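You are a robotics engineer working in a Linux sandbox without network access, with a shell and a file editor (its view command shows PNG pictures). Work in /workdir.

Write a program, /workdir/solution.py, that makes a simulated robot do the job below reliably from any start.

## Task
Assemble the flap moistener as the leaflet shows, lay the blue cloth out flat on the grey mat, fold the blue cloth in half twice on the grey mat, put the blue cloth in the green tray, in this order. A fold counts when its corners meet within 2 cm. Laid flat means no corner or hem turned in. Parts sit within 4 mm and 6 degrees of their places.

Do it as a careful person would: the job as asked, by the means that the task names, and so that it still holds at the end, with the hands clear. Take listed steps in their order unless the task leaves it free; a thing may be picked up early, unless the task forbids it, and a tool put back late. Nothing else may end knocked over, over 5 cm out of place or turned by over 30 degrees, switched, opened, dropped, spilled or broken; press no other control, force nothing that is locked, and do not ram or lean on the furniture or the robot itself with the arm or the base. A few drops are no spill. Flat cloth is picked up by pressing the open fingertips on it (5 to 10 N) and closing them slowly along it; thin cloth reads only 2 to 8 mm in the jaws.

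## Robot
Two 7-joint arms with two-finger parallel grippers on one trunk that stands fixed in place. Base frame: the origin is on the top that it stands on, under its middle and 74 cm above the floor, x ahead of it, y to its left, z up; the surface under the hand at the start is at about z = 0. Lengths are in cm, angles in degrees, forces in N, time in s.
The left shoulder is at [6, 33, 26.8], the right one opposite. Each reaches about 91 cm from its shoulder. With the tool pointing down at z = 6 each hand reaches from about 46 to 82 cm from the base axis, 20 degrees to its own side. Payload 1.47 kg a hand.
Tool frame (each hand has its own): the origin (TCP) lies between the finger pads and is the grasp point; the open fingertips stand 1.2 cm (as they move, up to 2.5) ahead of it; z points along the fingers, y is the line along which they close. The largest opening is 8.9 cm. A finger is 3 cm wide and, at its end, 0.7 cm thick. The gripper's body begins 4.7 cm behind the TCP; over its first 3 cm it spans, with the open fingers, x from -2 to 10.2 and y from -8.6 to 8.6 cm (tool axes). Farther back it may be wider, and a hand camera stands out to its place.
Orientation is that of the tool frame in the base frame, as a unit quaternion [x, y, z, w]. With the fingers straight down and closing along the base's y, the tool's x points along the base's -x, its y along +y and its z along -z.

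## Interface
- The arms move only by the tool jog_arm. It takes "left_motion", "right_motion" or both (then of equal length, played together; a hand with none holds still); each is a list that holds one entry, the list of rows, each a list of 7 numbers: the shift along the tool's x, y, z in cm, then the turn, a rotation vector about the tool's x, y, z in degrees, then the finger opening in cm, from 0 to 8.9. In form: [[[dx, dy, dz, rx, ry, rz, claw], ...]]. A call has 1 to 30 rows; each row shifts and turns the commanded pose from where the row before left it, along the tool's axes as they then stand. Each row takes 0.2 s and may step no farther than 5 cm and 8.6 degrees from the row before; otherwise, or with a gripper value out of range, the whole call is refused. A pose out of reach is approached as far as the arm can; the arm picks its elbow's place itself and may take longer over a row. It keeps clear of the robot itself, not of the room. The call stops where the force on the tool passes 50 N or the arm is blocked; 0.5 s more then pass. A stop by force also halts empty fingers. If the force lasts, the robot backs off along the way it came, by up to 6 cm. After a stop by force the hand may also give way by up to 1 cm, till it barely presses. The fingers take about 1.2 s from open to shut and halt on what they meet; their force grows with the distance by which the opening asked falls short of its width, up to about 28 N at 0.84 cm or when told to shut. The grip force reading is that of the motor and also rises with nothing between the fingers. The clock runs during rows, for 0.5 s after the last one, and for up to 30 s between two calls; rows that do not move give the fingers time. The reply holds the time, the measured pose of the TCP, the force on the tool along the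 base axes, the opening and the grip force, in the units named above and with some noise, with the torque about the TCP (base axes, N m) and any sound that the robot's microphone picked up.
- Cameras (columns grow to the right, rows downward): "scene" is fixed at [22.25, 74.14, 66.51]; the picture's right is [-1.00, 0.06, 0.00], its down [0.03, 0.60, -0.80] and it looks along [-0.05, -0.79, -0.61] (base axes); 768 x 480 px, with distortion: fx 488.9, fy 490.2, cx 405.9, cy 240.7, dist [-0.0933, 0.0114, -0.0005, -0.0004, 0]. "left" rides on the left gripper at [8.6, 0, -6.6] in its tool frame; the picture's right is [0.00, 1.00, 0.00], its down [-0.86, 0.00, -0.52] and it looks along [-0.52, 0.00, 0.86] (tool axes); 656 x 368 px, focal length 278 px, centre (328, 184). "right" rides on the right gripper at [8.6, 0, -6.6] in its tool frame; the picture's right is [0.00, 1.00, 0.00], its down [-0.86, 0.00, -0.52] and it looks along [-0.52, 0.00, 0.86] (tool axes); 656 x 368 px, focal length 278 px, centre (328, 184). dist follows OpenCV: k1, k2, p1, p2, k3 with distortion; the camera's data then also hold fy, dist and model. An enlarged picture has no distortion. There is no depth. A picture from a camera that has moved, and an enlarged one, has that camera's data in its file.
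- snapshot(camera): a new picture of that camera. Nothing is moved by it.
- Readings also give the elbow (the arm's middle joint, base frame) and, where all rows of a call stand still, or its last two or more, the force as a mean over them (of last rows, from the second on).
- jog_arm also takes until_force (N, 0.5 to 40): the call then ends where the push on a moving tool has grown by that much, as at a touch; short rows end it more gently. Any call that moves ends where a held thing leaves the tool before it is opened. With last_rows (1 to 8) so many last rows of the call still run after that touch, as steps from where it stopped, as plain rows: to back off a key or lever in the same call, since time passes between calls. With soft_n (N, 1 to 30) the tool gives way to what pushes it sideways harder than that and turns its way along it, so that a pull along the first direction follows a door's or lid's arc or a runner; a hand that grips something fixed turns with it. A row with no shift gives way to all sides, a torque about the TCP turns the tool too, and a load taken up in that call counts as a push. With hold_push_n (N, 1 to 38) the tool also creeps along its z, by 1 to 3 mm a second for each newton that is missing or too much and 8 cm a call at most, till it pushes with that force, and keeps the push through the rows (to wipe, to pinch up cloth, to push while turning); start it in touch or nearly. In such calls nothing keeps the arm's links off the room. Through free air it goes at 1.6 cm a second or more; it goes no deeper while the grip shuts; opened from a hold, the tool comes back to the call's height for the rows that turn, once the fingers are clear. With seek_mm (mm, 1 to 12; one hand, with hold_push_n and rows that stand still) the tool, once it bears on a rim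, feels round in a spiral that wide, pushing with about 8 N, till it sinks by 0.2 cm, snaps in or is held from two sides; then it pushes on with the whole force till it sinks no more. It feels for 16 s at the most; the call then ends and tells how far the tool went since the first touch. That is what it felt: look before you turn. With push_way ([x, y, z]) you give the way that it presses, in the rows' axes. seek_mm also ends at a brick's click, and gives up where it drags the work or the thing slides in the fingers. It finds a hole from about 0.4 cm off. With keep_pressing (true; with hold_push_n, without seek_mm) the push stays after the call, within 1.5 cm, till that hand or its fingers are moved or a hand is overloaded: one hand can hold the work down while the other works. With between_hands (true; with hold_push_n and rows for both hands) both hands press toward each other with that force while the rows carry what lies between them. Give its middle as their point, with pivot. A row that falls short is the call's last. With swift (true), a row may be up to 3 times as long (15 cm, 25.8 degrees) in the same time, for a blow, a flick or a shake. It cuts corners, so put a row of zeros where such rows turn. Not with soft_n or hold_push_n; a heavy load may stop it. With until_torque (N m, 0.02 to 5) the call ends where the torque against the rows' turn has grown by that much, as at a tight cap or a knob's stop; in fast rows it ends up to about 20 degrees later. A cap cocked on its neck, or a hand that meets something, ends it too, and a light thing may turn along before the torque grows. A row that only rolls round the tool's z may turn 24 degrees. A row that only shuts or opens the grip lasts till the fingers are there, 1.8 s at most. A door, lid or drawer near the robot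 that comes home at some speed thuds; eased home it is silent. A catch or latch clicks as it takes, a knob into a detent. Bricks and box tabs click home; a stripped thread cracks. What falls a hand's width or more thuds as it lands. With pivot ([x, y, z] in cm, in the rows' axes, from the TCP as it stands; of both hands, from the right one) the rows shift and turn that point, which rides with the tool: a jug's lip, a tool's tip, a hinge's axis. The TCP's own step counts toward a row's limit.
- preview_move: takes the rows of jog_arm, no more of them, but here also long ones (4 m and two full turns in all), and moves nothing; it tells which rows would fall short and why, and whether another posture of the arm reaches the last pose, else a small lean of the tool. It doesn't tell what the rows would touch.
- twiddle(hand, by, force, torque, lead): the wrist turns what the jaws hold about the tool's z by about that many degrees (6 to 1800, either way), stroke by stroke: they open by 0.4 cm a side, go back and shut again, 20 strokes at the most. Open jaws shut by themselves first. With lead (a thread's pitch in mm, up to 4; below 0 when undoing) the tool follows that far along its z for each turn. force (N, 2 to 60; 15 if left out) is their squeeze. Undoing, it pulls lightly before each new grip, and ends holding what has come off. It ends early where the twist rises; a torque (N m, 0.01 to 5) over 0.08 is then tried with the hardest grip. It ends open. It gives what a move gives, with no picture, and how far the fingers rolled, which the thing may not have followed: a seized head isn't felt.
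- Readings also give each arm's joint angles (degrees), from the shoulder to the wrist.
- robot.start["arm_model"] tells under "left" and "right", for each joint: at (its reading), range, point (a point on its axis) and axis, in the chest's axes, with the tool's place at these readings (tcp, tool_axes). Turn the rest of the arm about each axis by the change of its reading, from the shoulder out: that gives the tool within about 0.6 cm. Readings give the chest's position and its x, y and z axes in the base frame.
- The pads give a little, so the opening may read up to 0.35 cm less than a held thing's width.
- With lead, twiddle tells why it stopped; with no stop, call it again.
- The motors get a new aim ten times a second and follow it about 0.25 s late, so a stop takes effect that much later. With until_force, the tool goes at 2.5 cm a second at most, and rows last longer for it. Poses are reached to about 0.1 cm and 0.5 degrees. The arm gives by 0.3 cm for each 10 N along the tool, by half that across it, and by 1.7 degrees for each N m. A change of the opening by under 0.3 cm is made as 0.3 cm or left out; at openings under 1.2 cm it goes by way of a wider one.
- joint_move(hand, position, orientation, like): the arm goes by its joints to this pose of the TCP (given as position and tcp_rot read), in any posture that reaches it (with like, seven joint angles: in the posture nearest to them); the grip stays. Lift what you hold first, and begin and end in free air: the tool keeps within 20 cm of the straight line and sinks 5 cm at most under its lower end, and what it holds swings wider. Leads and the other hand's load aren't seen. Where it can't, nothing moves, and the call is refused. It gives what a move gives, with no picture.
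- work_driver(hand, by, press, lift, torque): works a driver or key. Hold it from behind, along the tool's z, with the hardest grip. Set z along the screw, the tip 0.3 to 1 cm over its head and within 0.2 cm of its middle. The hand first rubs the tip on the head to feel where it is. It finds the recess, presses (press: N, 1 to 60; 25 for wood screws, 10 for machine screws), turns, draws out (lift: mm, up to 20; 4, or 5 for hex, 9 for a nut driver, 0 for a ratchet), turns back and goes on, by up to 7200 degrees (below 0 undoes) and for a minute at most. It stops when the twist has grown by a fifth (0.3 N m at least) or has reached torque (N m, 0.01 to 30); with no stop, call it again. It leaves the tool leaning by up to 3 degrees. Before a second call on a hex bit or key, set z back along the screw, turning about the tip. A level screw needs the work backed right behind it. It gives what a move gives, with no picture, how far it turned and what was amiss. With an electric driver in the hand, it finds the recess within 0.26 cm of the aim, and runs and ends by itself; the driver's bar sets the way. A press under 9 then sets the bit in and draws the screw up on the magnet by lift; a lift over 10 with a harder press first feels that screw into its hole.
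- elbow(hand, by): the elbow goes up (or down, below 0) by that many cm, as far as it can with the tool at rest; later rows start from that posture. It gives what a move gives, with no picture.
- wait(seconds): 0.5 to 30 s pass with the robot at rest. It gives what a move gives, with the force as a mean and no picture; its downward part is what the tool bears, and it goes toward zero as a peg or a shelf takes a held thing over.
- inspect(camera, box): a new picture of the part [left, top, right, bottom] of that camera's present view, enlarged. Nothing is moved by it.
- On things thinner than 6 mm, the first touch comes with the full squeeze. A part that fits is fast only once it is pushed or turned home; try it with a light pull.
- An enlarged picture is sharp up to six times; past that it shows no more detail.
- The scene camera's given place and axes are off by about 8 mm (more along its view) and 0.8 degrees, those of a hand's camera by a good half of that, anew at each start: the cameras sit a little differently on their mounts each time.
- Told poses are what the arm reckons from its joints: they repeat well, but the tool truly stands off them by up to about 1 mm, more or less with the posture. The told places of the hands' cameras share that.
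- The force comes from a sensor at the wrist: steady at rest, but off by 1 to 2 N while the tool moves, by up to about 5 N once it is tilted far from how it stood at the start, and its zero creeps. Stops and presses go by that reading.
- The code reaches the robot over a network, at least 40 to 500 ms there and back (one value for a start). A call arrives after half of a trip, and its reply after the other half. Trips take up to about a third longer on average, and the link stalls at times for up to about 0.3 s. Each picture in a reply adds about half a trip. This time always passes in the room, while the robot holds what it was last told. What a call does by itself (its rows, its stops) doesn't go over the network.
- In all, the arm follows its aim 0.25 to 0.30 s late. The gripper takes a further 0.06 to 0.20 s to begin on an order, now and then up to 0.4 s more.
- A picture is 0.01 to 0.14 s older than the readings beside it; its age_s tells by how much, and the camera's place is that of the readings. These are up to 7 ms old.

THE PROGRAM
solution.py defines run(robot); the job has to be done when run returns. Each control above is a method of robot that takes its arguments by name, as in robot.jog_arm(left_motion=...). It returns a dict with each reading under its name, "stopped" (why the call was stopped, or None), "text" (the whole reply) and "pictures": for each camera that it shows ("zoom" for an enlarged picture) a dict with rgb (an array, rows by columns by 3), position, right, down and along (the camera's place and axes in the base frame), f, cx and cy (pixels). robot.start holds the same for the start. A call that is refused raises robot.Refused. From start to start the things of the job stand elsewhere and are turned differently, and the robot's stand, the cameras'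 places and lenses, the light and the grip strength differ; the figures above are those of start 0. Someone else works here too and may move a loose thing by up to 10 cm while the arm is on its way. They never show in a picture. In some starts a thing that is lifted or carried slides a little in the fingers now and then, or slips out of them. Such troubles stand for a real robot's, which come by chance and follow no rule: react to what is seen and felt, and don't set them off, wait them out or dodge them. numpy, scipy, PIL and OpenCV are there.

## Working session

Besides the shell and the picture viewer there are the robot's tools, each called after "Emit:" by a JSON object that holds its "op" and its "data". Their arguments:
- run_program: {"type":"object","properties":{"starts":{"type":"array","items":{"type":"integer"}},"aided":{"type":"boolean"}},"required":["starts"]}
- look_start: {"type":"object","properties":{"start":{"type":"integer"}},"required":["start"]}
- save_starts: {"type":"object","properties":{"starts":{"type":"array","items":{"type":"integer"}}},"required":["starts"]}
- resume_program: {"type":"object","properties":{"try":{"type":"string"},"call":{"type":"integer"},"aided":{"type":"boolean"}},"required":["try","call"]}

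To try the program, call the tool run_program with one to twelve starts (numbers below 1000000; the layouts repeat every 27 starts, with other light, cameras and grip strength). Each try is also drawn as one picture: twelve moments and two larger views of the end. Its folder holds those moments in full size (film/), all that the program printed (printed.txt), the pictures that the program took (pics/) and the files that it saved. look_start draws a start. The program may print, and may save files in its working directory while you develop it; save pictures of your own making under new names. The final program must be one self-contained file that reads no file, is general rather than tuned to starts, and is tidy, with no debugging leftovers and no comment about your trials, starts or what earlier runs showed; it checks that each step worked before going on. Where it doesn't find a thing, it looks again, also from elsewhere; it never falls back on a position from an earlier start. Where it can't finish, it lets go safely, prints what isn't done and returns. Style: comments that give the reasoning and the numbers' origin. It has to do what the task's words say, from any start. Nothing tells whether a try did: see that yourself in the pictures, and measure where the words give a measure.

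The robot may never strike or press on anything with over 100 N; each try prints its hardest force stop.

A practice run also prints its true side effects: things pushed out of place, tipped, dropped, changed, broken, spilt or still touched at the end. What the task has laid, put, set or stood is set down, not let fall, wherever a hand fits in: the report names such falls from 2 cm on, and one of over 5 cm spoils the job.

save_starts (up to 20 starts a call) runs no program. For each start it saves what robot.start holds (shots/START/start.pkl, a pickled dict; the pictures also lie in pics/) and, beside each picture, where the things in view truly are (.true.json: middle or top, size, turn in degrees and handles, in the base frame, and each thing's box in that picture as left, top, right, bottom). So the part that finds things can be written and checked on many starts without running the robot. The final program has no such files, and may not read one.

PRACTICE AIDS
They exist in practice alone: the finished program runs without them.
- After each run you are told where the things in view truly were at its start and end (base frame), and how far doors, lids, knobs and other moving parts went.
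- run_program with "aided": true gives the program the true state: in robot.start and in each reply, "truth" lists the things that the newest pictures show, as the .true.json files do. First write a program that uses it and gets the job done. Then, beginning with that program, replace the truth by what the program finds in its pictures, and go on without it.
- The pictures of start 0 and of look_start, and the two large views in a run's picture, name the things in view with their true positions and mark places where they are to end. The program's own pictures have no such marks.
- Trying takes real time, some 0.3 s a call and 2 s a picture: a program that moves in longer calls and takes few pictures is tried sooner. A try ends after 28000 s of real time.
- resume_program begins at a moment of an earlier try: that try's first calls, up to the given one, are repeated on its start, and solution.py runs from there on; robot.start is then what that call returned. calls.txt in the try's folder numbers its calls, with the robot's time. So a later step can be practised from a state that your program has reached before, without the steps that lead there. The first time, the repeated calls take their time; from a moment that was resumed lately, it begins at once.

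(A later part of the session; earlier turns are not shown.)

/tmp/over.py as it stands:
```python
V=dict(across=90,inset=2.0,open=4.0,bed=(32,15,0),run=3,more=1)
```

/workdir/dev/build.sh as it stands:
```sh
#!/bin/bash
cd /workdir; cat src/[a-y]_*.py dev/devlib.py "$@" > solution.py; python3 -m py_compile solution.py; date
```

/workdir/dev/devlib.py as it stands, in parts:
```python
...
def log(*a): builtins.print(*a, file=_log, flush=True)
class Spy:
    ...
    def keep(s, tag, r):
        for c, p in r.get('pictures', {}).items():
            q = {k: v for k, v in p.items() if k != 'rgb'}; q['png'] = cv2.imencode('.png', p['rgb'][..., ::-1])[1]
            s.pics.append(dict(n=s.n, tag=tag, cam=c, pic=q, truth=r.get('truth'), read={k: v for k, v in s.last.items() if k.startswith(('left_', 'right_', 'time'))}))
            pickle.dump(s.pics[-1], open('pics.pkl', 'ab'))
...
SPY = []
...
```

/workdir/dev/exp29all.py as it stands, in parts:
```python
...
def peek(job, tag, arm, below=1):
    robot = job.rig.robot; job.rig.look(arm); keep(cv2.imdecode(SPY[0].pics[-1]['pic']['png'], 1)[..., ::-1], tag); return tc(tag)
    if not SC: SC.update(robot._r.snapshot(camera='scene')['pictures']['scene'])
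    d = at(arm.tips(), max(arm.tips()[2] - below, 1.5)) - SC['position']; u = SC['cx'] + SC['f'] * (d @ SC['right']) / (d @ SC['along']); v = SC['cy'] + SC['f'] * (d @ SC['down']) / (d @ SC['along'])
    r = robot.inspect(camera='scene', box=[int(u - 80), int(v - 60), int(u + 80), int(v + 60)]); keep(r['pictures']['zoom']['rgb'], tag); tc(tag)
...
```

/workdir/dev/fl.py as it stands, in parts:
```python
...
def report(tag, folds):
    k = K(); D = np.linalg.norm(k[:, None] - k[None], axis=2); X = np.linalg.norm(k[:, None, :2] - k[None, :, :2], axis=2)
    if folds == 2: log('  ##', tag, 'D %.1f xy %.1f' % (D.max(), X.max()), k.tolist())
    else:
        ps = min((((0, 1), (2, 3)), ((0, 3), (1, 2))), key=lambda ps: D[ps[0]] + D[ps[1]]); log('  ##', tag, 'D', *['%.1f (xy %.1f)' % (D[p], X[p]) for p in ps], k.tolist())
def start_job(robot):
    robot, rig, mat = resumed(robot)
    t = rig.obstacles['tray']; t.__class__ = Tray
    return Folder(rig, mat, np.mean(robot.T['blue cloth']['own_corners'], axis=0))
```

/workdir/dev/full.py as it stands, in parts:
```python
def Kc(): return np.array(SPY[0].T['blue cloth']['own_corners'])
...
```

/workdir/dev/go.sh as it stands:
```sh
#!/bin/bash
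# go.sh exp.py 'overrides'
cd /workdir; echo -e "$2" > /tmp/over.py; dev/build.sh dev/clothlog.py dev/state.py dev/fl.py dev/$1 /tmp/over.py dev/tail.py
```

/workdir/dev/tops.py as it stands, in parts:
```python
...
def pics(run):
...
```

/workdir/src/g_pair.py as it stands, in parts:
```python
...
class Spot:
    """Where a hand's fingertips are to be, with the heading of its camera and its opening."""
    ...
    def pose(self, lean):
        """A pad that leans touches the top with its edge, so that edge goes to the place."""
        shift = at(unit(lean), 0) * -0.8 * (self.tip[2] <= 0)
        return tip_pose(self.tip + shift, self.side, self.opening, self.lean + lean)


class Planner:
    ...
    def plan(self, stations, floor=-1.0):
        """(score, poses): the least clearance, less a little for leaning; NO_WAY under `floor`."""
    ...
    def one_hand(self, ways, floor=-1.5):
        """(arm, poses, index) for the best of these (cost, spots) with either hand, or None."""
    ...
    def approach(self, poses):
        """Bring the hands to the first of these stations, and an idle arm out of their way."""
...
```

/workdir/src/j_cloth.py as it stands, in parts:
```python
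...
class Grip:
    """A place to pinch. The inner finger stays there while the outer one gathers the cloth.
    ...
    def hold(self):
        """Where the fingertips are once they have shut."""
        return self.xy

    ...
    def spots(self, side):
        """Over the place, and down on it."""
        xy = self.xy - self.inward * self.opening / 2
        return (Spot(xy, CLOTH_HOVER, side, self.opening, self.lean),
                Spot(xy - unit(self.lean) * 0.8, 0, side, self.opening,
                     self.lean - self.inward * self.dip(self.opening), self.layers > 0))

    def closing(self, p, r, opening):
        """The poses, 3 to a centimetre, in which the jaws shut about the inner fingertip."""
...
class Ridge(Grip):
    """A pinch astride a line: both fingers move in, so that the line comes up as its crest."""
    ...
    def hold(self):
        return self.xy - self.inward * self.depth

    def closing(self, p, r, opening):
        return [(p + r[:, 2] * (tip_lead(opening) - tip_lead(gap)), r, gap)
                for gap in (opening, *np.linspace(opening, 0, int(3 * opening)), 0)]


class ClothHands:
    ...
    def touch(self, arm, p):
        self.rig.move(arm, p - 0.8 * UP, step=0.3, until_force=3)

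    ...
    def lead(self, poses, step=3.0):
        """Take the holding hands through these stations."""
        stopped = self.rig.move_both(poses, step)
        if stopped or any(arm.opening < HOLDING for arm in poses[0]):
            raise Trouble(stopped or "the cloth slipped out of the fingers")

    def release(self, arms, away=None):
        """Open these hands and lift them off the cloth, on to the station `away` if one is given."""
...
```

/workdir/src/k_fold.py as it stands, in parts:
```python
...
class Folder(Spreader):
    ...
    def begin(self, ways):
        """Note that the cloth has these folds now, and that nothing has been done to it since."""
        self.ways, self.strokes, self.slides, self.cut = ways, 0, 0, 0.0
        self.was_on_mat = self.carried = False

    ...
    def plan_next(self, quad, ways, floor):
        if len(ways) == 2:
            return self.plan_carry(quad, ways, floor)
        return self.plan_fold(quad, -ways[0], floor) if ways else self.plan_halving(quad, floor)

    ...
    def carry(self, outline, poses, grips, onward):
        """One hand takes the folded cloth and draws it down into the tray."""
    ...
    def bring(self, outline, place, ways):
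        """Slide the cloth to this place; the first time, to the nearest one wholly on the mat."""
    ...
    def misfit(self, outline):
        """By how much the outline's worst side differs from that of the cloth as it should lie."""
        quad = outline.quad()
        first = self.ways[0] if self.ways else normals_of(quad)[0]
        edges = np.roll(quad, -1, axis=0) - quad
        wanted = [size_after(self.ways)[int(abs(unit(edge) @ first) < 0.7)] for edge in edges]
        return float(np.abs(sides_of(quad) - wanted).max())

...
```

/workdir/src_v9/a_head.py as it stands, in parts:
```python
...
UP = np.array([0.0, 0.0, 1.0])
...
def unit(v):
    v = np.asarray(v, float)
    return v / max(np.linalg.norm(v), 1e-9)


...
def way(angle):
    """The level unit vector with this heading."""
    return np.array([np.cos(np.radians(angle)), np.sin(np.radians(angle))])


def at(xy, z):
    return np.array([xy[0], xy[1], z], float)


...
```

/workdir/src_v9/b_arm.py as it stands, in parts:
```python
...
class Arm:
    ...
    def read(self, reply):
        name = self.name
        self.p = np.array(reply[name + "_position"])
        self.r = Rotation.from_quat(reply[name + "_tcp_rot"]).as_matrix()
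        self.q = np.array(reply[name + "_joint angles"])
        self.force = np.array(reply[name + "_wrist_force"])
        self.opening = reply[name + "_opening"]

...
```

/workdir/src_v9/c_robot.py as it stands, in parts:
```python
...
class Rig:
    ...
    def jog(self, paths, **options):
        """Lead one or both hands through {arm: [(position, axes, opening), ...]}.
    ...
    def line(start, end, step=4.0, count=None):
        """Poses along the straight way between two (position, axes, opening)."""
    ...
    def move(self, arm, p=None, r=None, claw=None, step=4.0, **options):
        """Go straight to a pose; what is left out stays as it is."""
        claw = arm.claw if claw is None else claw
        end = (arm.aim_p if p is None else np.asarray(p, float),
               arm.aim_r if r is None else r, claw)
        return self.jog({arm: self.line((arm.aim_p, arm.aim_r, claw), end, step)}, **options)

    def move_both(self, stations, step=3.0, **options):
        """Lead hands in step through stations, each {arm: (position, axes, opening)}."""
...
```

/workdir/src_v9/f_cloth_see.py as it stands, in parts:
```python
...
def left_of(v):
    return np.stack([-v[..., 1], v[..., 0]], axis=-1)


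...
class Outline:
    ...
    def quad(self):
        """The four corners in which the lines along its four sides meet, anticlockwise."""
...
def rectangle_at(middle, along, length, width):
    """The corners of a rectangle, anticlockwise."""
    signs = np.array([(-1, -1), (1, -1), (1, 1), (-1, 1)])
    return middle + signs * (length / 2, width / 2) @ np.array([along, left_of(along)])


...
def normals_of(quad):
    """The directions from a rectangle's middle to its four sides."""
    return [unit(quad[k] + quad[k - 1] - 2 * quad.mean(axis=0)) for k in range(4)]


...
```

```bash
cd /workdir/dev; cat fl.py; cat outs.py; cat > exp32.py <<'EOF'
V = dict(s=(1.3, 7.0), o=(4.0, 4.0), lift=0.0, push=8)
def stage(job, tag, C, d, arm=None):
    rb = job.rig.robot; pic = rb.inspect(camera='scene', box=BOX[0])['pictures']['zoom']['rgb']; keep(pic, tag)
    k = Kc(); t = SPY[0].T['blue cloth']
    log('  ', tag, 'top', t['top_z'], 'open', None if arm is None else arm.opening, ' '.join('%d:%s' % (j, np.array([(k[j, :2] - C) @ d, (k[j, :2] - C) @ left_of(d), k[j, 2]]).round(1)) for j in range(4)))
BOX = []
def look(job, tag):
    n = len(job.ways); o = job.look((34, 29.9, 22)[n], (0.2, 0.4, 0.7)[n]); q = o.quad(); job.ways = [max(normals_of(q), key=lambda normal: normal @ old) for old in job.ways]
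    if n: report(tag + ' misfit %.1f' % job.misfit(o), n); keep(cv2.imdecode(SPY[0].pics[-1]['pic']['png'], 1)[..., ::-1], tag)
    return o
def ridge_fold(job, o, V):
    rig = job.rig; q = o.quad(); d = job.ways[0]; order = np.argsort(q @ d); C = q[order[:2]].mean(0); H = q[order[2:]].mean(0); d = unit(H - C); mid = (C + H) / 2
    pic = rig.robot.snapshot(camera='scene')['pictures']['scene']; P = (at(mid, 3) - pic['position']); u = np.array([P @ pic['right'], P @ pic['down']]) / (P @ pic['along']) * pic['f'] + (pic['cx'], pic['cy'])
    BOX[:] = [[int(u[0] - 120), int(max(u[1] - 85, 0)), int(u[0] + 120), int(max(u[1] - 85, 0) + 150)]]
    grips = [Ridge(C + d * s + left_of(d) * V.get('err', 0), left_of(d)) for s in V['s']]
    for g, op in zip(grips, V['o']): g.xy = g.hold() + g.inward * op / 2; g.opening, g.depth = op, op / 2
    ways = []; hang = 13.0; hold = grips[-1].hold()
    for side in grips[0].sides:
        for sense in (1, -1):
            t = left_of(d) * sense; end = mid + t * 6.1 + t * V.get('on', 0)
            ways.append((0, [*grips[0].spots(side), grips[-1].spots(side)[1], Spot(hold, 8, side), Spot(hold, hang + 4, side)] + [Spot(end - t * b, z, side) for b, z in ((hang + 6, hang + 4), (hang + 5, hang + .5), (hang - 3, hang - 4), (.45 * hang, .55 * hang), (3, 4.5), (0, 1.0))]))
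    arm, poses, idx = job.planner.one_hand(ways); side = ways[idx][1][0].side; t = left_of(d) * (1, -1)[idx % 2]; log('arm', arm.name, 'side', side, 'toward', t)
    stage(job, 'before', C, d)
    job.planner.approach(poses)
    for i, g in enumerate(grips):
        p, r, op = g.spots(side)[1].pose(np.zeros(2))
        if i: rig.jog({arm: [(arm.aim_p + UP * V.get('up', 0.8), arm.aim_r, op)]}); rig.move(arm, p + UP * V.get('up', 0.8), r, op); stage(job, 'open%d' % i, C, d, arm)
        else: rig.move(arm, p + 2.5 * UP, r, op)
        job.touch(arm, p)
        path = [x for x in g.closing(arm.aim_p, arm.aim_r, op) if x[2] >= (V.get('shut', 0) if i < len(grips) - 1 else 0)]
        rig.jog({arm: path}, hold_push_n=V['push']); stage(job, 'shut%d' % i, C, d, arm)
        if V['lift'] and i < len(grips) - 1:
            p0 = arm.aim_p; rig.move(arm, p0 + UP * V['lift'], step=1.5); stage(job, 'lift%d' % i, C, d, arm); rig.move(arm, p0 + 0.4 * UP, step=1.5)
    job.lead(poses[3:4], 2.0); stage(job, 'z8', C, d, arm); job.lead(poses[4:5], 2.0); stage(job, 'hang', C, d, arm)
    job.lead(poses[5:], 2.0); stage(job, 'laid', C, d, arm); job.release([arm], poses[-3]); stage(job, 'free', C, d); job.centre = mid; job.begin([d, -t])
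def run(robot):
    job = start_job(robot); log(V); t = SPY[0].T['blue cloth']; job.centre = np.array(t['centre'][:2]); job.begin([unit(Kc()[:, :2].mean(0) - job.centre)])
    o = look(job, 'half'); ridge_fold(job, o, V); o = look(job, 'quarter')
    if V.get('carry'):
        score, *plan = job.plan_next(o.quad(), job.ways, -3); job.carry(o, *plan); look(job, 'tray')
EOF
python3 mkstate.py 074_start17 074_start26 074_start24; ./go.sh exp32.py ''
```

```text
def K(): return np.array(SPY[0].T['blue cloth']['own_corners'])
def report(tag, folds):
    k = K(); D = np.linalg.norm(k[:, None] - k[None], axis=2); X = np.linalg.norm(k[:, None, :2] - k[None, :, :2], axis=2)
    if folds == 2: log('  ##', tag, 'D %.1f xy %.1f' % (D.max(), X.max()), k.tolist())
    else:
        ps = min((((0, 1), (2, 3)), ((0, 3), (1, 2))), key=lambda ps: D[ps[0]] + D[ps[1]]); log('  ##', tag, 'D', *['%.1f (xy %.1f)' % (D[p], X[p]) for p in ps], k.tolist())
def start_job(robot):
    robot, rig, mat = resumed(robot)
    t = rig.obstacles['tray']; t.__class__ = Tray
    return Folder(rig, mat, np.mean(robot.T['blue cloth']['own_corners'], axis=0))
from tops import *
# outs.py cols scale run:n,n | run (all) : ortho views of the cloth looks, with outline and true corners
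ims=[];lab=[]
for a in sys.argv[3:]:
    run,_,ns=a.partition(':'); run='/workdir/runs/'+[d for d in sorted(os.listdir('/workdir/runs')) if d.endswith(run) or d==run][-1]; O={}
    f=open(run+'/outs.pkl','rb')
    while True:
        try: o=pickle.load(f); O[o['n']]=o
        except EOFError: break
    rig,vs,_=load(run,1,9999,pickle.load(open(run+'/mounts.pkl','rb'))) if 0 else (None,None,None)
    rb=type('R',(),{})(); rb.start=pickle.load(open('/workdir/shots/1/start.pkl','rb')); rig=Rig(rb); M=pickle.load(open(run+'/mounts.pkl','rb'))
    for d in pics(run):
        if d['n'] in O and (not ns or str(d['n']) in ns.split(',')):
            o=O[d['n']]; h=d['tag']; rig.take(d['read']); rig.arms[h].mount[:]=M[h]; v=View(d['pic'],rig.arms[h],[])
            H=float(os.environ.get('H',20)); im,P=ortho(v,(o['loop'].min(0)+o['loop'].max(0))/2,int(H),int(160/H)); im=(255*(im/255.)**0.7).astype(np.uint8)
            for c,ang in o['corners']: cv2.circle(im,P(c),2,(0,255,0),-1)
            for i,k in enumerate((o['truth'] or {}).get('own_corners',[])): cv2.circle(im,P(k),5,(0,0,255),1); cv2.putText(im,str(i),(P(k)[0]+6,P(k)[1]),0,0.4,(0,255,255),1)
            ims.append(im); lab.append('%s:%d'%(run.split('start')[1],d['n']))
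mont(ims,int(sys.argv[1]),'/workdir/view/a.png',float(sys.argv[2]),lab)
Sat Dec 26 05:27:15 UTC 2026
```

```bash
cd /workdir/dev; grep -n "def keep" -A8 exp*.py | head -24; grep -n "def peek" -A8 exp*.py | head -12; ls *.py | tr '\n' ' '; cat mont.py | head -20
```

```text
exp27.py:29:def keep(im, tag):
exp27.py-30-    im = cv2.resize((255 * (im[..., ::-1] / 255.) ** 0.6).astype(np.uint8), (320, 240), interpolation=cv2.INTER_AREA); cv2.putText(im, tag, (4, 18), 0, 0.6, (0, 255, 255), 2)
exp27.py-31-    PEEKS.append(im); n = 3; rows = [np.hstack((PEEKS + [im * 0] * n)[i:i + n]) for i in range(0, len(PEEKS), n)]; cv2.imwrite('peek.png', np.vstack(rows))
exp27.py-32-def rel(job, tag):
exp27.py-33-    k = K()
exp27.py-34-    if not ORDER: ORDER.extend(np.argsort(k[:, 2]))
exp27.py-35-    k = k[ORDER]; X = np.linalg.norm(k[:, None, :2] - k[None, :, :2], axis=2); d = k[:, :2] - k[:, :2].mean(axis=0)
exp27.py-36-    log('  ##', tag, 'xy %.1f' % X.max(), 'a', (d @ job.ways[0]).round(1), 'b', (d @ job.ways[1]).round(1), 'z', k[:, 2])
exp27.py-37-ORDER = []
--
exp29all.py:29:def keep(im, tag):
exp29all.py-30-    im = cv2.resize((255 * (im[..., ::-1] / 255.) ** 0.6).astype(np.uint8), (320, 240), interpolation=cv2.INTER_AREA); cv2.putText(im, tag, (4, 18), 0, 0.6, (0, 255, 255), 2)
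exp29all.py-31-    PEEKS.append(im); n = 3; rows = [np.hstack((PEEKS + [im * 0] * n)[i:i + n]) for i in range(0, len(PEEKS), n)]; cv2.imwrite('peek.png', np.vstack(rows))
exp29all.py-32-def rel(job, tag):
exp29all.py-33-    k = K()
exp29all.py-34-    if not ORDER: ORDER.extend(np.argsort(k[:, 2]))
exp29all.py-35-    k = k[ORDER]; X = np.linalg.norm(k[:, None, :2] - k[None, :, :2], axis=2); d = k[:, :2] - k[:, :2].mean(axis=0)
exp29all.py-36-    log('  ##', tag, 'xy %.1f' % X.max(), 'a', (d @ job.ways[0]).round(1), 'b', (d @ job.ways[1]).round(1), 'z', k[:, 2])
exp29all.py-37-ORDER = []
exp18.py:78:def peek(job, tag, arm=None):
exp18.py-79-    robot = job.rig.robot; arm = arm or job.arms[0]
exp18.py-80-    if not SC: SC.update(robot._r.snapshot(camera='scene')['pictures']['scene'])
exp18.py-81-    d = at(arm.tips(), max(arm.tips()[2] - 1, 1.5)) - SC['position']; u = SC['cx'] + SC['f'] * (d @ SC['right']) / (d @ SC['along']); v = SC['cy'] + SC['f'] * (d @ SC['down']) / (d @ SC['along'])
exp18.py-82-    r = robot.inspect(camera='scene', box=[int(u - 48), int(v - 30), int(u + 48), int(v + 30)]); im = r['pictures']['zoom']['rgb']
exp18.py-83-    im = cv2.resize((255 * (im[..., ::-1] / 255.) ** 0.6).astype(np.uint8), (384, 240), interpolation=cv2.INTER_AREA); cv2.putText(im, tag, (4, 18), 0, 0.6, (0, 255, 255), 2)
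exp18.py-84-    PEEKS.append(im); n = 4; rows = [np.hstack((PEEKS + [im * 0] * n)[i:i + n]) for i in range(0, len(PEEKS), n)]; cv2.imwrite('peek.png', np.vstack(rows))
exp18.py-85-PEEKS = []
exp18.py-86-_jog = Rig.jog
--
exp19.py:2:def peek(rig, arm, tag):
exp19.py-3-    im = rig.robot.inspect(camera=arm.name, box=[178, 200, 478, 368])['pictures']['zoom']['rgb']
capdef.py capfit.py caps.py chk.py chk2.py chk3.py chk4.py chk5.py chk6.py chk7.py cl.py clothlog.py cols.py corner.py crop.py cures.py devlib.py draw.py ears.py ed.py exp1.py exp10.py exp11.py exp12.py exp13.py exp14.py exp15.py exp16.py exp17.py exp18.py exp19.py exp2.py exp20.py exp21.py exp22.py exp23.py exp24.py exp25.py exp26.py exp27.py exp28.py exp29.py exp29all.py exp3.py exp30.py exp31.py exp32.py exp4.py exp5.py exp5lib.py exp6.py exp7.py exp7lib.py exp8.py exp9.py expcommon.py firsts.py fl.py folds.py full.py gaps.py geo.py guards.py hangs.py heaps.py lanes.py lay2.py layouts.py lib0.py mkstate.py mont.py outs.py quarters.py raw.py rect.py seq.py sheet.py show.py state.py t_all.py t_feas.py t_fit.py t_hems.py t_home.py t_ik.py t_map.py t_parts.py t_plan.py t_prof.py t_rad.py t_rad2.py t_room.py t_room2.py t_why.py t_x.py t_y.py tail.py tops.py truth.py v.py which.py which_start.py import sys, numpy as np, cv2
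def mont(files, cols, out, scale=1.0, labels=None):
    ims=[cv2.imread(f) if isinstance(f,str) else f for f in files]
    ims=[cv2.resize(i,None,fx=scale,fy=scale,interpolation=cv2.INTER_AREA if scale<1 else cv2.INTER_CUBIC) for i in ims]
    h=max(i.shape[0] for i in ims); w=max(i.shape[1] for i in ims)
    rows=(len(ims)+cols-1)//cols
    M=np.zeros((rows*h,cols*w,3),np.uint8)
    for k,i in enumerate(ims):
        r,c=divmod(k,cols); M[r*h:r*h+i.shape[0],c*w:c*w+i.shape[1]]=i
        if labels: cv2.putText(M,str(labels[k]),(c*w+4,r*h+18),0,0.6,(0,255,255),2)
    cv2.imwrite(out,M)
if __name__=='__main__':
    out,cols,scale=sys.argv[1],int(sys.argv[2]),float(sys.argv[3])
    fs=sys.argv[4:]
    mont(fs,cols,out,scale,[f.replace('/pics','')[-28:] for f in fs])
```

```bash
cd /workdir/dev; cat >> fl.py <<'EOF'
PEEKS = []
def keep(im, tag):
    im = cv2.resize((255 * (im[..., ::-1] / 255.) ** 0.6).astype(np.uint8), (384, 240), interpolation=cv2.INTER_AREA); cv2.putText(im, tag, (4, 18), 0, 0.6, (0, 255, 255), 2)
    PEEKS.append(im); n = 4; rows = [np.hstack((PEEKS + [im * 0] * n)[i:i + n]) for i in range(0, len(PEEKS), n)]; cv2.imwrite('peek.png', np.vstack(rows))
EOF
python3 - <<'EOF'
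s=open('devlib.py').read()
s=s.replace("""            s.pics.append(dict(n=s.n""","""            s.pics[:] = s.pics[-1:]; s.pics.append(dict(n=s.n""")
open('devlib.py','w').write(s)
EOF
./go.sh exp32.py "V.update(carry=1)"
```

```text
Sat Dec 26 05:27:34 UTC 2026
```

Emit:
{"op": "resume_program", "data": {"try": "074_start17", "call": 204, "aided": true}}

```text
start 17: the program ran to its end; ended at 412 s after 2 calls; force stops 0; side effects: none; picture: runs/075_start17/film.png
truly, at the start (base frame, cm): moistener foot middle [10.7, -11.5, 0.8], turned -59.0 degrees; blue well middle [28.2, -19.4, 2.6], turned -13.0 degrees; felt wick middle [41.9, -30.9, 0.9], turned -46.0 degrees; white roller middle [28.2, -30.2, 2.2], turned 11.0 degrees; steel collar middle [39.4, -18.7, 0.6], turned -66.0 degrees; blue cloth middle [27.2, 13.6, 2.4], its own corners [[25.1, 16.6, 0.1], [24.3, 3.1, 0.2], [23.0, 14.8, 4.7], [25.2, 24.0, 0.1]], 21% lying open; moistener leaflet middle [60.9, -22.1, 13.3], turned -101.0 degrees; green tray middle [27.2, -48.7, 1.1], turned -82.0 degrees; roller chock middle [28.3, -30.2, 0.6], turned -79.0 degrees
truly, at the end (base frame, cm): moistener foot middle [10.7, -11.5, 0.8], turned -59.0 degrees; blue well middle [10.7, -11.5, 3.6], turned -59.0 degrees; felt wick middle [10.7, -11.3, 2.4], turned 44.0 degrees; white roller middle [10.6, -11.4, 5.2], turned 31.0 degrees; steel collar middle [10.6, -11.5, 6.0], turned -59.0 degrees; blue cloth middle [35.9, 8.1, 0.3], its own corners [[42.0, 22.1, 0.1], [42.1, 21.7, 1.0], [42.8, -6.2, 0.2], [42.2, -6.2, 0.1]], 50% lying open; grey mat top [28.3, 14.0, 0.0], turned -90.0 degrees; yellow t-shirt middle [28.8, 49.4, 5.2], its own corners (two of the hem,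 then the upper outer ends) [[38.5, 52.5, 4.9], [38.2, 46.0, 5.5], [31.6, 43.8, 5.0], [31.0, 55.0, 5.0]], the middle of its top edge [38.7, 49.5, 4.7], 28% lying open; folded yellow t-shirt middle [30.6, 48.8, 3.0], turned -89.0 degrees; folded yellow t-shirt middle [30.1, 49.2, 1.0], turned -91.0 degrees; moistener leaflet middle [60.9, -22.1, 13.3], turned -101.0 degrees
EXC NameError("name 'Kc' is not defined")
```

```bash
cd /workdir; R=runs/$(ls runs | tail -1); echo $R; grep -v "look truth\|release" $R/log.txt | cut -c1-220; cp $R/peek.png view/a.png
```

```text
runs/075_start17
{'s': (1.3, 7.0), 'o': (4.0, 4.0), 'lift': 0.0, 'push': 8, 'carry': 1}
Traceback (most recent call last):
  File "solution.py", line 3170, in run
    try: f(robot)
         ~^^^^^^^
  File "solution.py", line 3290, in run
    job = start_job(robot); log(V); t = SPY[0].T['blue cloth']; job.centre = np.array(t['centre'][:2]); job.begin([unit(Kc()[:, :2].mean(0) - job.centre)])
                                                                                                                        ^^
NameError: name 'Kc' is not defined. Did you mean: 'tc'?
cp: cannot stat 'runs/075_start17/peek.png': No such file or directory
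```

```bash
cd /workdir/dev; echo "Kc = K" >> fl.py; cat > last.sh <<'EOF'
#!/bin/bash
cd /workdir; for R in $(ls runs | tail -${1:-1}); do echo "== $R"; grep -v "look truth\|release\|look area" runs/$R/log.txt | sed -e 's/ \[\[.*//' -e 's/\[ */[/g' -e 's/  */ /g' | cut -c1-200; done; cp runs/$R/peek.png view/a.png; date
EOF
./go.sh exp32.py "V.update(carry=1)"
```

```text
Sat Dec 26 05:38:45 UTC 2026
```

Emit:
{"op": "resume_program", "data": {"try": "074_start17", "call": 204, "aided": true}}

```text
start 17: the program ran to its end; ended at 493 s after 42 calls; force stops 0; side effects: none; picture: runs/076_start17/film.png
truly, at the start (base frame, cm): moistener foot middle [10.7, -11.5, 0.8], turned -59.0 degrees; blue well middle [28.2, -19.4, 2.6], turned -13.0 degrees; felt wick middle [41.9, -30.9, 0.9], turned -46.0 degrees; white roller middle [28.2, -30.2, 2.2], turned 11.0 degrees; steel collar middle [39.4, -18.7, 0.6], turned -66.0 degrees; blue cloth middle [27.2, 13.6, 2.4], its own corners [[25.1, 16.6, 0.1], [24.3, 3.1, 0.2], [23.0, 14.8, 4.7], [25.2, 24.0, 0.1]], 21% lying open; moistener leaflet middle [60.9, -22.1, 13.3], turned -101.0 degrees; green tray middle [27.2, -48.7, 1.1], turned -82.0 degrees; roller chock middle [28.3, -30.2, 0.6], turned -79.0 degrees
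truly, at the end (base frame, cm): moistener foot middle [10.7, -11.5, 0.8], turned -59.0 degrees; blue well middle [10.7, -11.5, 3.6], turned -59.0 degrees; white roller middle [10.6, -11.4, 5.2], turned 31.0 degrees; steel collar middle [10.6, -11.5, 6.0], turned -59.0 degrees; blue cloth middle [26.3, -50.9, 1.0], its own corners [[33.9, -56.5, 1.4], [33.9, -56.7, 1.3], [34.3, -56.3, 1.4], [31.2, -58.1, 1.6]], 26% lying open; grey mat top [28.3, 14.0, 0.0], turned -90.0 degrees; green tray top [27.2, -48.7, 0.4], turned -82.0 degrees; yellow t-shirt middle [28.8, 49.4, 5.2], its own corners (two of the hem, then the upper outer ends) [[38.5, 52.5, 4.9], [38.2, 46.0, 5.5], [31.6, 43.8, 5.0], [31.0, 55.0, 5.0]], the middle of its top edge [38.7, 49.5, 4.7], 28% lying open; green tray middle [27.2, -48.7, 1.1], turned -82.0 degrees; folded yellow t-shirt middle [30.6, 48.8, 3.0], turned -89.0 degrees; folded yellow t-shirt middle [30.1, 49.2, 1.0], turned -91.0 degrees; roller chock middle [28.3, -30.2, 0.6], turned -79.0 degrees
```

```bash
cd /workdir/dev; ./last.sh
```

```text
== 076_start17
{'s': (1.3, 7.0), 'o': (4.0, 4.0), 'lift': 0.0, 'push': 8, 'carry': 1}
 ## half misfit 0.2 D 1.0 (xy 0.4) 0.6 (xy 0.6)
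arm left side 0.056047698141199476 toward [-0. 1.]
 before top 1.7 open None 0:[13.3 14.1 0.1] 1:[13.4 13.7 1. ] 2:[14. -14.2 0.2] 3:[13.4 -14.2 0.1]
 shut0 top 2.3 open 0.24 0:[11.3 13.9 0.1] 1:[11.4 13.5 1. ] 2:[12.6 -14.1 0.2] 3:[12.1 -14. 0.1]
 open1 top 2.0 open 4.05 0:[14.1 14.1 0.1] 1:[14.4 13.6 0.9] 2:[13.9 -14.4 0.1] 3:[13. -14.3 0.1]
 shut1 top 2.6 open 0.35 0:[14.2 12.9 0.1] 1:[14.6 12.6 0.7] 2:[13.1 -12.9 0.1] 3:[11.9 -13.1 0.1]
 z8 top 10.0 open 0.35 0:[15.1 8.6 0.1] 1:[15.4 8.1 0.5] 2:[13.1 -8.4 0.1] 3:[11.7 -8.9 0.1]
 hang top 18.9 open 0.35 0:[13.5 -0.8 3.4] 1:[14.5 0.2 4. ] 2:[11.4 -1.1 3.2] 3:[9.4 -1. 2.7]
 laid top 2.9 open 0.35 0:[14.4 -6.3 0.7] 1:[15.4 -4.7 0.8] 2:[13. -6.6 0.6] 3:[10. -7.7 0.7]
 free top 2.8 open None 0:[14.5 -6.4 0.7] 1:[15.5 -4.7 0.8] 2:[13.2 -7.2 0.4] 3:[10.1 -7.9 0.5]
 ## quarter misfit 3.2 D 6.2 xy 6.2
35 pinch r 0.44 
 ## tray misfit 2.1 D 3.6 xy 3.6
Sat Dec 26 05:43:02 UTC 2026
```

View /workdir/view/a.png

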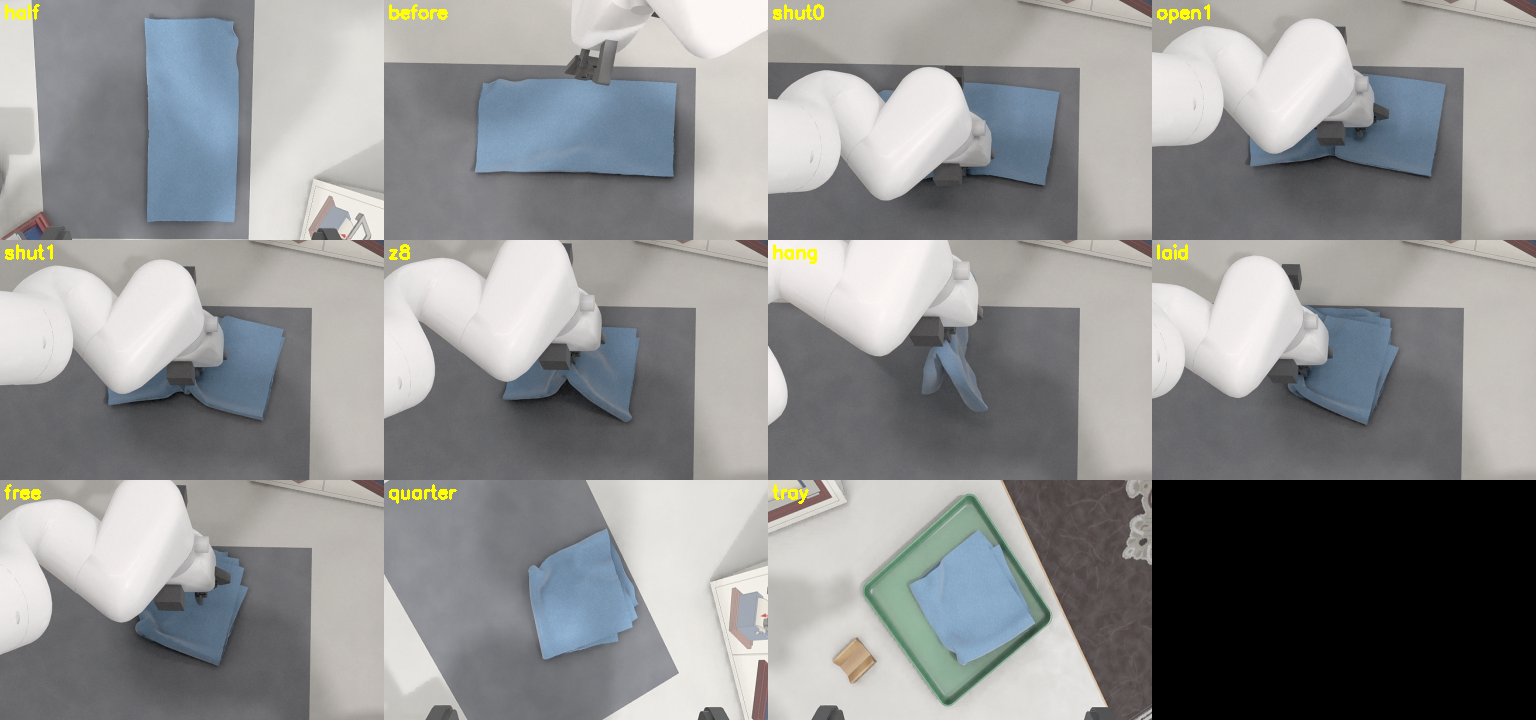

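```bash
cd /workdir/dev; cat >> exp32.py <<'EOF'
def ridge_at(xy, across, op):
    g = Ridge(xy, across); g.xy = xy + across * op / 2; g.opening, g.depth = op, op / 2; return g
def two_fold(job, o, V):
    rig = job.rig; q = o.quad(); d = job.ways[0]; order = np.argsort(q @ d); C = q[order[:2]].mean(0); H = q[order[2:]].mean(0); d = unit(H - C); mid = (C + H) / 2
    pic = rig.robot.snapshot(camera='scene')['pictures']['scene']; P = (at(mid, 3) - pic['position']); u = np.array([P @ pic['right'], P @ pic['down']]) / (P @ pic['along']) * pic['f'] + (pic['cx'], pic['cy'])
    BOX[:] = [[int(u[0] - 120), int(max(u[1] - 85, 0)), int(u[0] + 120), int(max(u[1] - 85, 0) + 150)]]
    gc = ridge_at(C + d * V['sc'], left_of(d), V['oc']); gc.lean = -d * V['lc']
    if V['H'] == 'ridge': gh = ridge_at(H - d * V['sh'], left_of(d), V['oh']); gh.lean = d * V['lh']
    else: gh = Grip(H, -d, V['H'], V.get('layers', 1.5))
    best = (-9, None); hang = 13.0
    for ac, ah in (job.arms, job.arms[::-1]):
        for sc, sh, sense in itertools.product(gc.sides, gh.sides, (1, -1)):
            t = left_of(d) * sense; end = t * 6.1
            st = [{ac: a, ah: b} for a, b in zip(gc.spots(sc), gh.spots(sh))]
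            st += [{ac: Spot(gc.hold() + sh_, z, sc, 0, gc.lean), ah: Spot(gh.hold() + sh_, z, sh, 0, d * V['lh'])} for sh_, z in [(0 * t, 8), (0 * t, hang + 4)] + [(end - t * b, z) for b, z in ((hang + 6, hang + 4), (hang + 5, hang + .5), (hang - 3, hang - 4), (.45 * hang, .55 * hang), (3, 4.5), (0, 1.0))]]
            score, poses = job.planner.plan(st, best[0])
            if poses is not None and score > best[0]: best = (score, poses, ac, ah, t)
    score, poses, ac, ah, t = best; log('score', score, ac.name, t); grips = {ac: gc, ah: gh}
    job.planner.approach(poses); downs = poses[1]
    rig.move_both([{arm: (p + 2.5 * UP, r, claw) for arm, (p, r, claw) in downs.items()}])
    for arm in downs: job.touch(arm, downs[arm][0])
    for group in V['order']:
        arms = [dict(c=ac, h=ah)[x] for x in group]
        rig.jog({a: grips[a].closing(a.aim_p, a.aim_r, a.claw) for a in arms}, hold_push_n=V['push']); stage(job, 'shut ' + group, C, d, arms[-1])
    log('openings', ac.opening, ah.opening)
    job.lead(poses[2:3], 2.0); stage(job, 'z8', C, d); job.lead(poses[3:4], 2.0); stage(job, 'hang', C, d)
    job.lead(poses[4:], 2.0); job.release(job.arms, poses[-3]); stage(job, 'free', C, d); job.centre = mid; job.begin([d, -t])
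def run(robot):
    job = start_job(robot); log(V); t = SPY[0].T['blue cloth']; job.centre = np.array(t['centre'][:2]); job.begin([unit(Kc()[:, :2].mean(0) - job.centre)])
    o = look(job, 'half')
    if V.get('spin'): job.bring(o, rectangle_at(np.array(V['spin'][:2]), way(V['spin'][2]), 14.2, 28.4), [way(V['spin'][2])]) if not setattr(job, 'was_on_mat', True) else 0; o = look(job, 'spun')
    (two_fold if 'H' in V else ridge_fold)(job, o, V); o = look(job, 'quarter')
    if V.get('carry'):
        score, *plan = job.plan_next(o.quad(), job.ways, -3); job.carry(o, *plan); look(job, 'tray')
EOF
./go.sh exp32.py "V.update(s=(6.5,), o=(6.0,))"
```

```text
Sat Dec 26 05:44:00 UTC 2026
```

Emit:
{"op": "resume_program", "data": {"try": "074_start17", "call": 204, "aided": true}}

```text
start 17: the program ran to its end; ended at 449 s after 24 calls; force stops 0; side effects: none; picture: runs/077_start17/film.png
truly, at the start (base frame, cm): moistener foot middle [10.7, -11.5, 0.8], turned -59.0 degrees; blue well middle [28.2, -19.4, 2.6], turned -13.0 degrees; felt wick middle [41.9, -30.9, 0.9], turned -46.0 degrees; white roller middle [28.2, -30.2, 2.2], turned 11.0 degrees; steel collar middle [39.4, -18.7, 0.6], turned -66.0 degrees; blue cloth middle [27.2, 13.6, 2.4], its own corners [[25.1, 16.6, 0.1], [24.3, 3.1, 0.2], [23.0, 14.8, 4.7], [25.2, 24.0, 0.1]], 21% lying open; moistener leaflet middle [60.9, -22.1, 13.3], turned -101.0 degrees; green tray middle [27.2, -48.7, 1.1], turned -82.0 degrees; roller chock middle [28.3, -30.2, 0.6], turned -79.0 degrees
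truly, at the end (base frame, cm): moistener foot middle [10.7, -11.5, 0.8], turned -59.0 degrees; blue well middle [10.7, -11.5, 3.6], turned -59.0 degrees; white roller middle [10.6, -11.4, 5.2], turned 31.0 degrees; steel collar middle [10.6, -11.5, 6.0], turned -59.0 degrees; blue cloth middle [36.3, 9.2, 0.6], its own corners [[42.0, 1.8, 0.1], [41.7, 5.0, 0.1], [43.5, 2.4, 0.1], [41.9, 0.9, 0.2]], 28% lying open; grey mat top [28.3, 14.0, 0.0], turned -90.0 degrees; green tray top [27.2, -48.7, 0.4], turned -82.0 degrees; yellow t-shirt middle [28.8, 49.4, 5.2], its own corners (two of the hem, then the upper outer ends) [[38.5, 52.5, 4.9], [38.2, 46.0, 5.5], [31.6, 43.8, 5.0], [31.0, 55.0, 5.0]], the middle of its top edge [38.7, 49.5, 4.7], 28% lying open; folded yellow t-shirt middle [30.6, 48.8, 3.0], turned -89.0 degrees; folded yellow t-shirt middle [30.1, 49.2, 1.0], turned -91.0 degrees
```

```bash
cd /workdir/dev; ./go.sh exp32.py "V.update(H='ridge', sc=1.5, oc=6, lc=10, sh=1.5, oh=6, lh=10, order=['ch'], spin=(33,10,-90))"
```

```text
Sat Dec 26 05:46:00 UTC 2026
```

Emit:
{"op": "resume_program", "data": {"try": "074_start17", "call": 204, "aided": true}}

```text
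start 17: the program ran to its end; ended at 465 s after 27 calls; force stops 0; side effects: blotting cloth is still touched; picture: runs/078_start17/film.png
truly, at the start (base frame, cm): moistener foot middle [10.7, -11.5, 0.8], turned -59.0 degrees; blue well middle [28.2, -19.4, 2.6], turned -13.0 degrees; felt wick middle [41.9, -30.9, 0.9], turned -46.0 degrees; white roller middle [28.2, -30.2, 2.2], turned 11.0 degrees; steel collar middle [39.4, -18.7, 0.6], turned -66.0 degrees; blue cloth middle [27.2, 13.6, 2.4], its own corners [[25.1, 16.6, 0.1], [24.3, 3.1, 0.2], [23.0, 14.8, 4.7], [25.2, 24.0, 0.1]], 21% lying open; moistener leaflet middle [60.9, -22.1, 13.3], turned -101.0 degrees; green tray middle [27.2, -48.7, 1.1], turned -82.0 degrees; roller chock middle [28.3, -30.2, 0.6], turned -79.0 degrees
truly, at the end (base frame, cm): moistener foot middle [10.7, -11.5, 0.8], turned -59.0 degrees; blue well middle [10.7, -11.5, 3.6], turned -59.0 degrees; white roller middle [10.6, -11.4, 5.2], turned 31.0 degrees; steel collar middle [10.6, -11.5, 6.0], turned -59.0 degrees; blue cloth middle [30.9, 9.8, 0.7], its own corners [[38.5, 3.7, 0.1], [38.2, 3.5, 0.9], [36.9, 4.2, 0.1], [38.0, 5.3, 0.1]], 25% lying open; grey mat top [28.3, 14.0, 0.0], turned -90.0 degrees; roller chock middle [28.3, -30.2, 0.6], turned -79.0 degrees; folded yellow t-shirt middle [30.6, 48.8, 3.0], turned -89.0 degrees; yellow t-shirt middle [28.8, 49.4, 5.2], its own corners (two of the hem, then the upper outer ends) [[38.5, 52.5, 4.9], [38.2, 46.0, 5.5], [31.6, 43.8, 5.0], [31.0, 55.0, 5.0]], the middle of its top edge [38.7, 49.5, 4.7], 28% lying open; folded yellow t-shirt middle [30.1, 49.2, 1.0], turned -91.0 degrees; moistener leaflet middle [60.9, -22.1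, 13.3], turned -101.0 degrees
EXC Trouble('the left arm cannot reach its aim')
```

```bash
cd /workdir/dev; ./last.sh 2; python3 mont.py ../view/a.png 1 0.85 $(ls -d ../runs/* | tail -2 | sed 's/$/\/peek.png/')
```

```text
== 077_start17
{'s': (6.5,), 'o': (6.0,), 'lift': 0.0, 'push': 8}
 ## half misfit 0.2 D 1.0 (xy 0.4) 0.6 (xy 0.6)
arm left side 0.056047698141199476 toward [-0. 1.]
 before top 1.7 open None 0:[13.3 14.1 0.1] 1:[13.4 13.7 1. ] 2:[14. -14.2 0.2] 3:[13.4 -14.2 0.1]
 shut0 top 3.0 open 0.33 0:[13.2 12.1 0.1] 1:[13.3 10.9 1.3] 2:[14.4 -11.5 0.1] 3:[13.5 -12.6 0.1]
 z8 top 10.3 open 0.33 0:[13.1 7.9 0.1] 1:[13.4 6.7 0.5] 2:[14.7 -6.5 0.1] 3:[13.8 -7.8 0.1]
 hang top 19.3 open 0.33 0:[12.7 1.5 3.9] 1:[12.5 2.6 5.6] 2:[14.2 -0.8 5.1] 3:[12.6 -1.1 3.6]
 laid top 3.6 open 0.35 0:[13.3 -6.1 0.1] 1:[13. -3. 0.1] 2:[14.7 -5.5 0.1] 3:[13.1 -7.1 0.1]
 free top 2.9 open None 0:[13.3 -6.2 0.1] 1:[13. -3. 0.1] 2:[14.8 -5.6 0.1] 3:[13.2 -7.1 0.2]
 ## quarter misfit 1.7 D 4.1 xy 4.1
== 078_start17
{'s': (1.3, 7.0), 'o': (4.0, 4.0), 'lift': 0.0, 'push': 8, 'H': 'ridge', 'sc': 1.5, 'oc': 6, 'lc': 10, 'sh': 1.5, 'oh': 6, 'lh': 10, 'order': ['ch'], 'spin': (33, 10, -90)}
 ## half misfit 0.3 D 1.0 (xy 0.4) 0.6 (xy 0.6)
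9 slide [36. 8.] -> [33. 10.] by -90 
 ## spun misfit 0.4 D 1.0 (xy 0.4) 0.6 (xy 0.6)
score 1.1764705882352944 left [-1. -0.08]
 shut ch top 3.3 open 0.44 0:[14.1 11.3 0.1] 1:[14.2 10.8 0.9] 2:[14. -11.4 0.2] 3:[13.5 -11.4 0.1]
openings 0.35 0.44
 z8 top 11.2 open None 0:[13.7 6.5 0.1] 1:[13.9 6.3 0.4] 2:[14.5 -6.5 0.2] 3:[13.9 -6.5 0.1]
 hang top 19.5 open None 0:[11.8 -0.5 5.9] 1:[12. 1.1 6.6] 2:[12.7 -1.3 5.8] 3:[11.5 -1.3 5.4]
Traceback (most recent call last):
 File "solution.py", line 3170, in run
 try: f(robot)
 ~^^^^^^^
 File "solution.py", line 3326, in run
 (two_fold if 'H' in V else ridge_fold)(job, o, V); o = look(job, 'quarter')
 ~~~~~~~~~~~~~~~~~~~~~~~~~~~~~~~~~~~~~~^^^^^^^^^^^
 File "solution.py", line 3321, in two_fold
 rig.jog({arm: [(arm.aim_p, arm.aim_r, max(arm.claw, 3.0))] for arm in arms})
 ~~~~~~~^^^^^^^^^^^^^^^^^^^^^^^^^^^^^^^^^^^^^^^^^^^^^^^^^^^^^^^^^^^^^^^^^^^^^
 File "solution.py", line 428, in jog
 raise Trouble(f"the {astray[0].name} arm cannot reach its aim")
<run_path>.Trouble: the left arm cannot reach its aim

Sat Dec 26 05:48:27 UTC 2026
```

View /workdir/view/a.png

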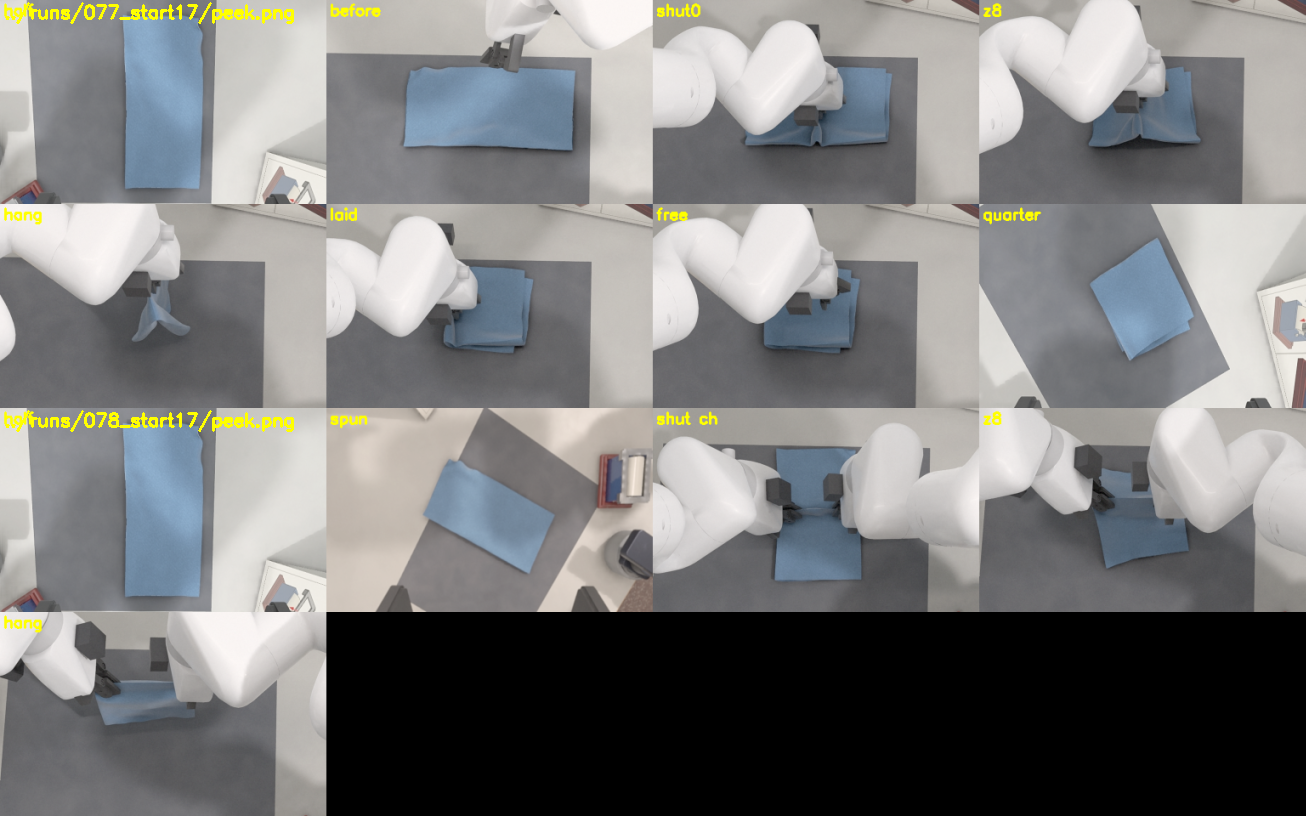

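```bash
cd /workdir/dev; cat >> exp32.py <<'EOF'
def ridge_fold(job, o, V):
    rig = job.rig; q = o.quad(); d = job.ways[0]; order = np.argsort(q @ d); C = q[order[:2]].mean(0); H = q[order[2:]].mean(0); d = unit(H - C); mid = (C + H) / 2
    pic = rig.robot.snapshot(camera='scene')['pictures']['scene']; P = (at(mid, 3) - pic['position']); u = np.array([P @ pic['right'], P @ pic['down']]) / (P @ pic['along']) * pic['f'] + (pic['cx'], pic['cy'])
    BOX[:] = [[int(u[0] - 120), int(max(u[1] - 85, 0)), int(u[0] + 120), int(max(u[1] - 85, 0) + 150)]]
    ways = []; hang = V.get('hang', 12.0); tilt = V.get('tilt', 35); t = left_of(d) * V.get('sense', 1)
    grips = [ridge_at(C + d * s - t * V.get('err', 0), left_of(d), op) for s, op in zip(V['s'], V['o'])]; hold = grips[-1].hold()
    for side in grips[0].sides:
        end = hold + t * 5
        ways.append((0, [*grips[0].spots(side), grips[-1].spots(side)[1], Spot(hold, 8, side), Spot(hold, hang + 4, side)] + [Spot(end - t * b, z, side, 0, t * tilt * k, k == 1) for b, z, k in ((hang + 6, hang + 4, 0), (hang + 5, hang + .5, 0), (hang - 3, hang - 4, 0.3), (.45 * hang, .55 * hang, 0.5), (3, 4.5, 0.8), (0, V.get('low', 1.0), 1))]))
    arm, poses, idx = job.planner.one_hand(ways); side = ways[idx][1][0].side; log('arm', arm.name, 'side', side, 'toward', t)
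    job.planner.approach(poses)
    for i, g in enumerate(grips):
        p, r, op = g.spots(side)[1].pose(np.zeros(2))
        if i:
            p0 = arm.aim_p
            if V['lift']: rig.move(arm, p0 + UP * V['lift'], step=1.5); rig.move(arm, p0 + 0.7 * UP, step=1.5)
            rig.jog({arm: [(p0 + UP * 0.7, arm.aim_r, 0), (p0 + UP * 0.7, arm.aim_r, 2), (p0 + UP * 1.2, arm.aim_r, op)]}); rig.move(arm, p + UP * 1.2, r, op); stage(job, 'open%d' % i, C, d, arm)
        else: rig.move(arm, p + 2.5 * UP, r, op)
        job.touch(arm, p)
        rig.jog({arm: g.closing(arm.aim_p, arm.aim_r, op)}, hold_push_n=V['push']); stage(job, 'shut%d' % i, C, d, arm)
    job.lead(poses[3:5], 2.0); stage(job, 'hang', C, d, arm)
    job.lead(poses[5:], 2.0); stage(job, 'laid', C, d, arm)
    p, r = arm.aim_p, arm.aim_r; rig.jog({arm: rig.line((p, r, 0), (p, r, 2.0), count=4) + [(p, r, 2.0)] * 2}); arm.busy = False
    rig.move(arm, p - 4 * r[:, 2], step=1.0); rig.move(arm, arm.aim_p + 5 * UP); stage(job, 'free', C, d); job.centre = mid; job.begin([d, -t])
EOF
./go.sh exp32.py "V.update(s=(6.5,6.5), o=(6.0,5.0))"
```

```text
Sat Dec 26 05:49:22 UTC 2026
```

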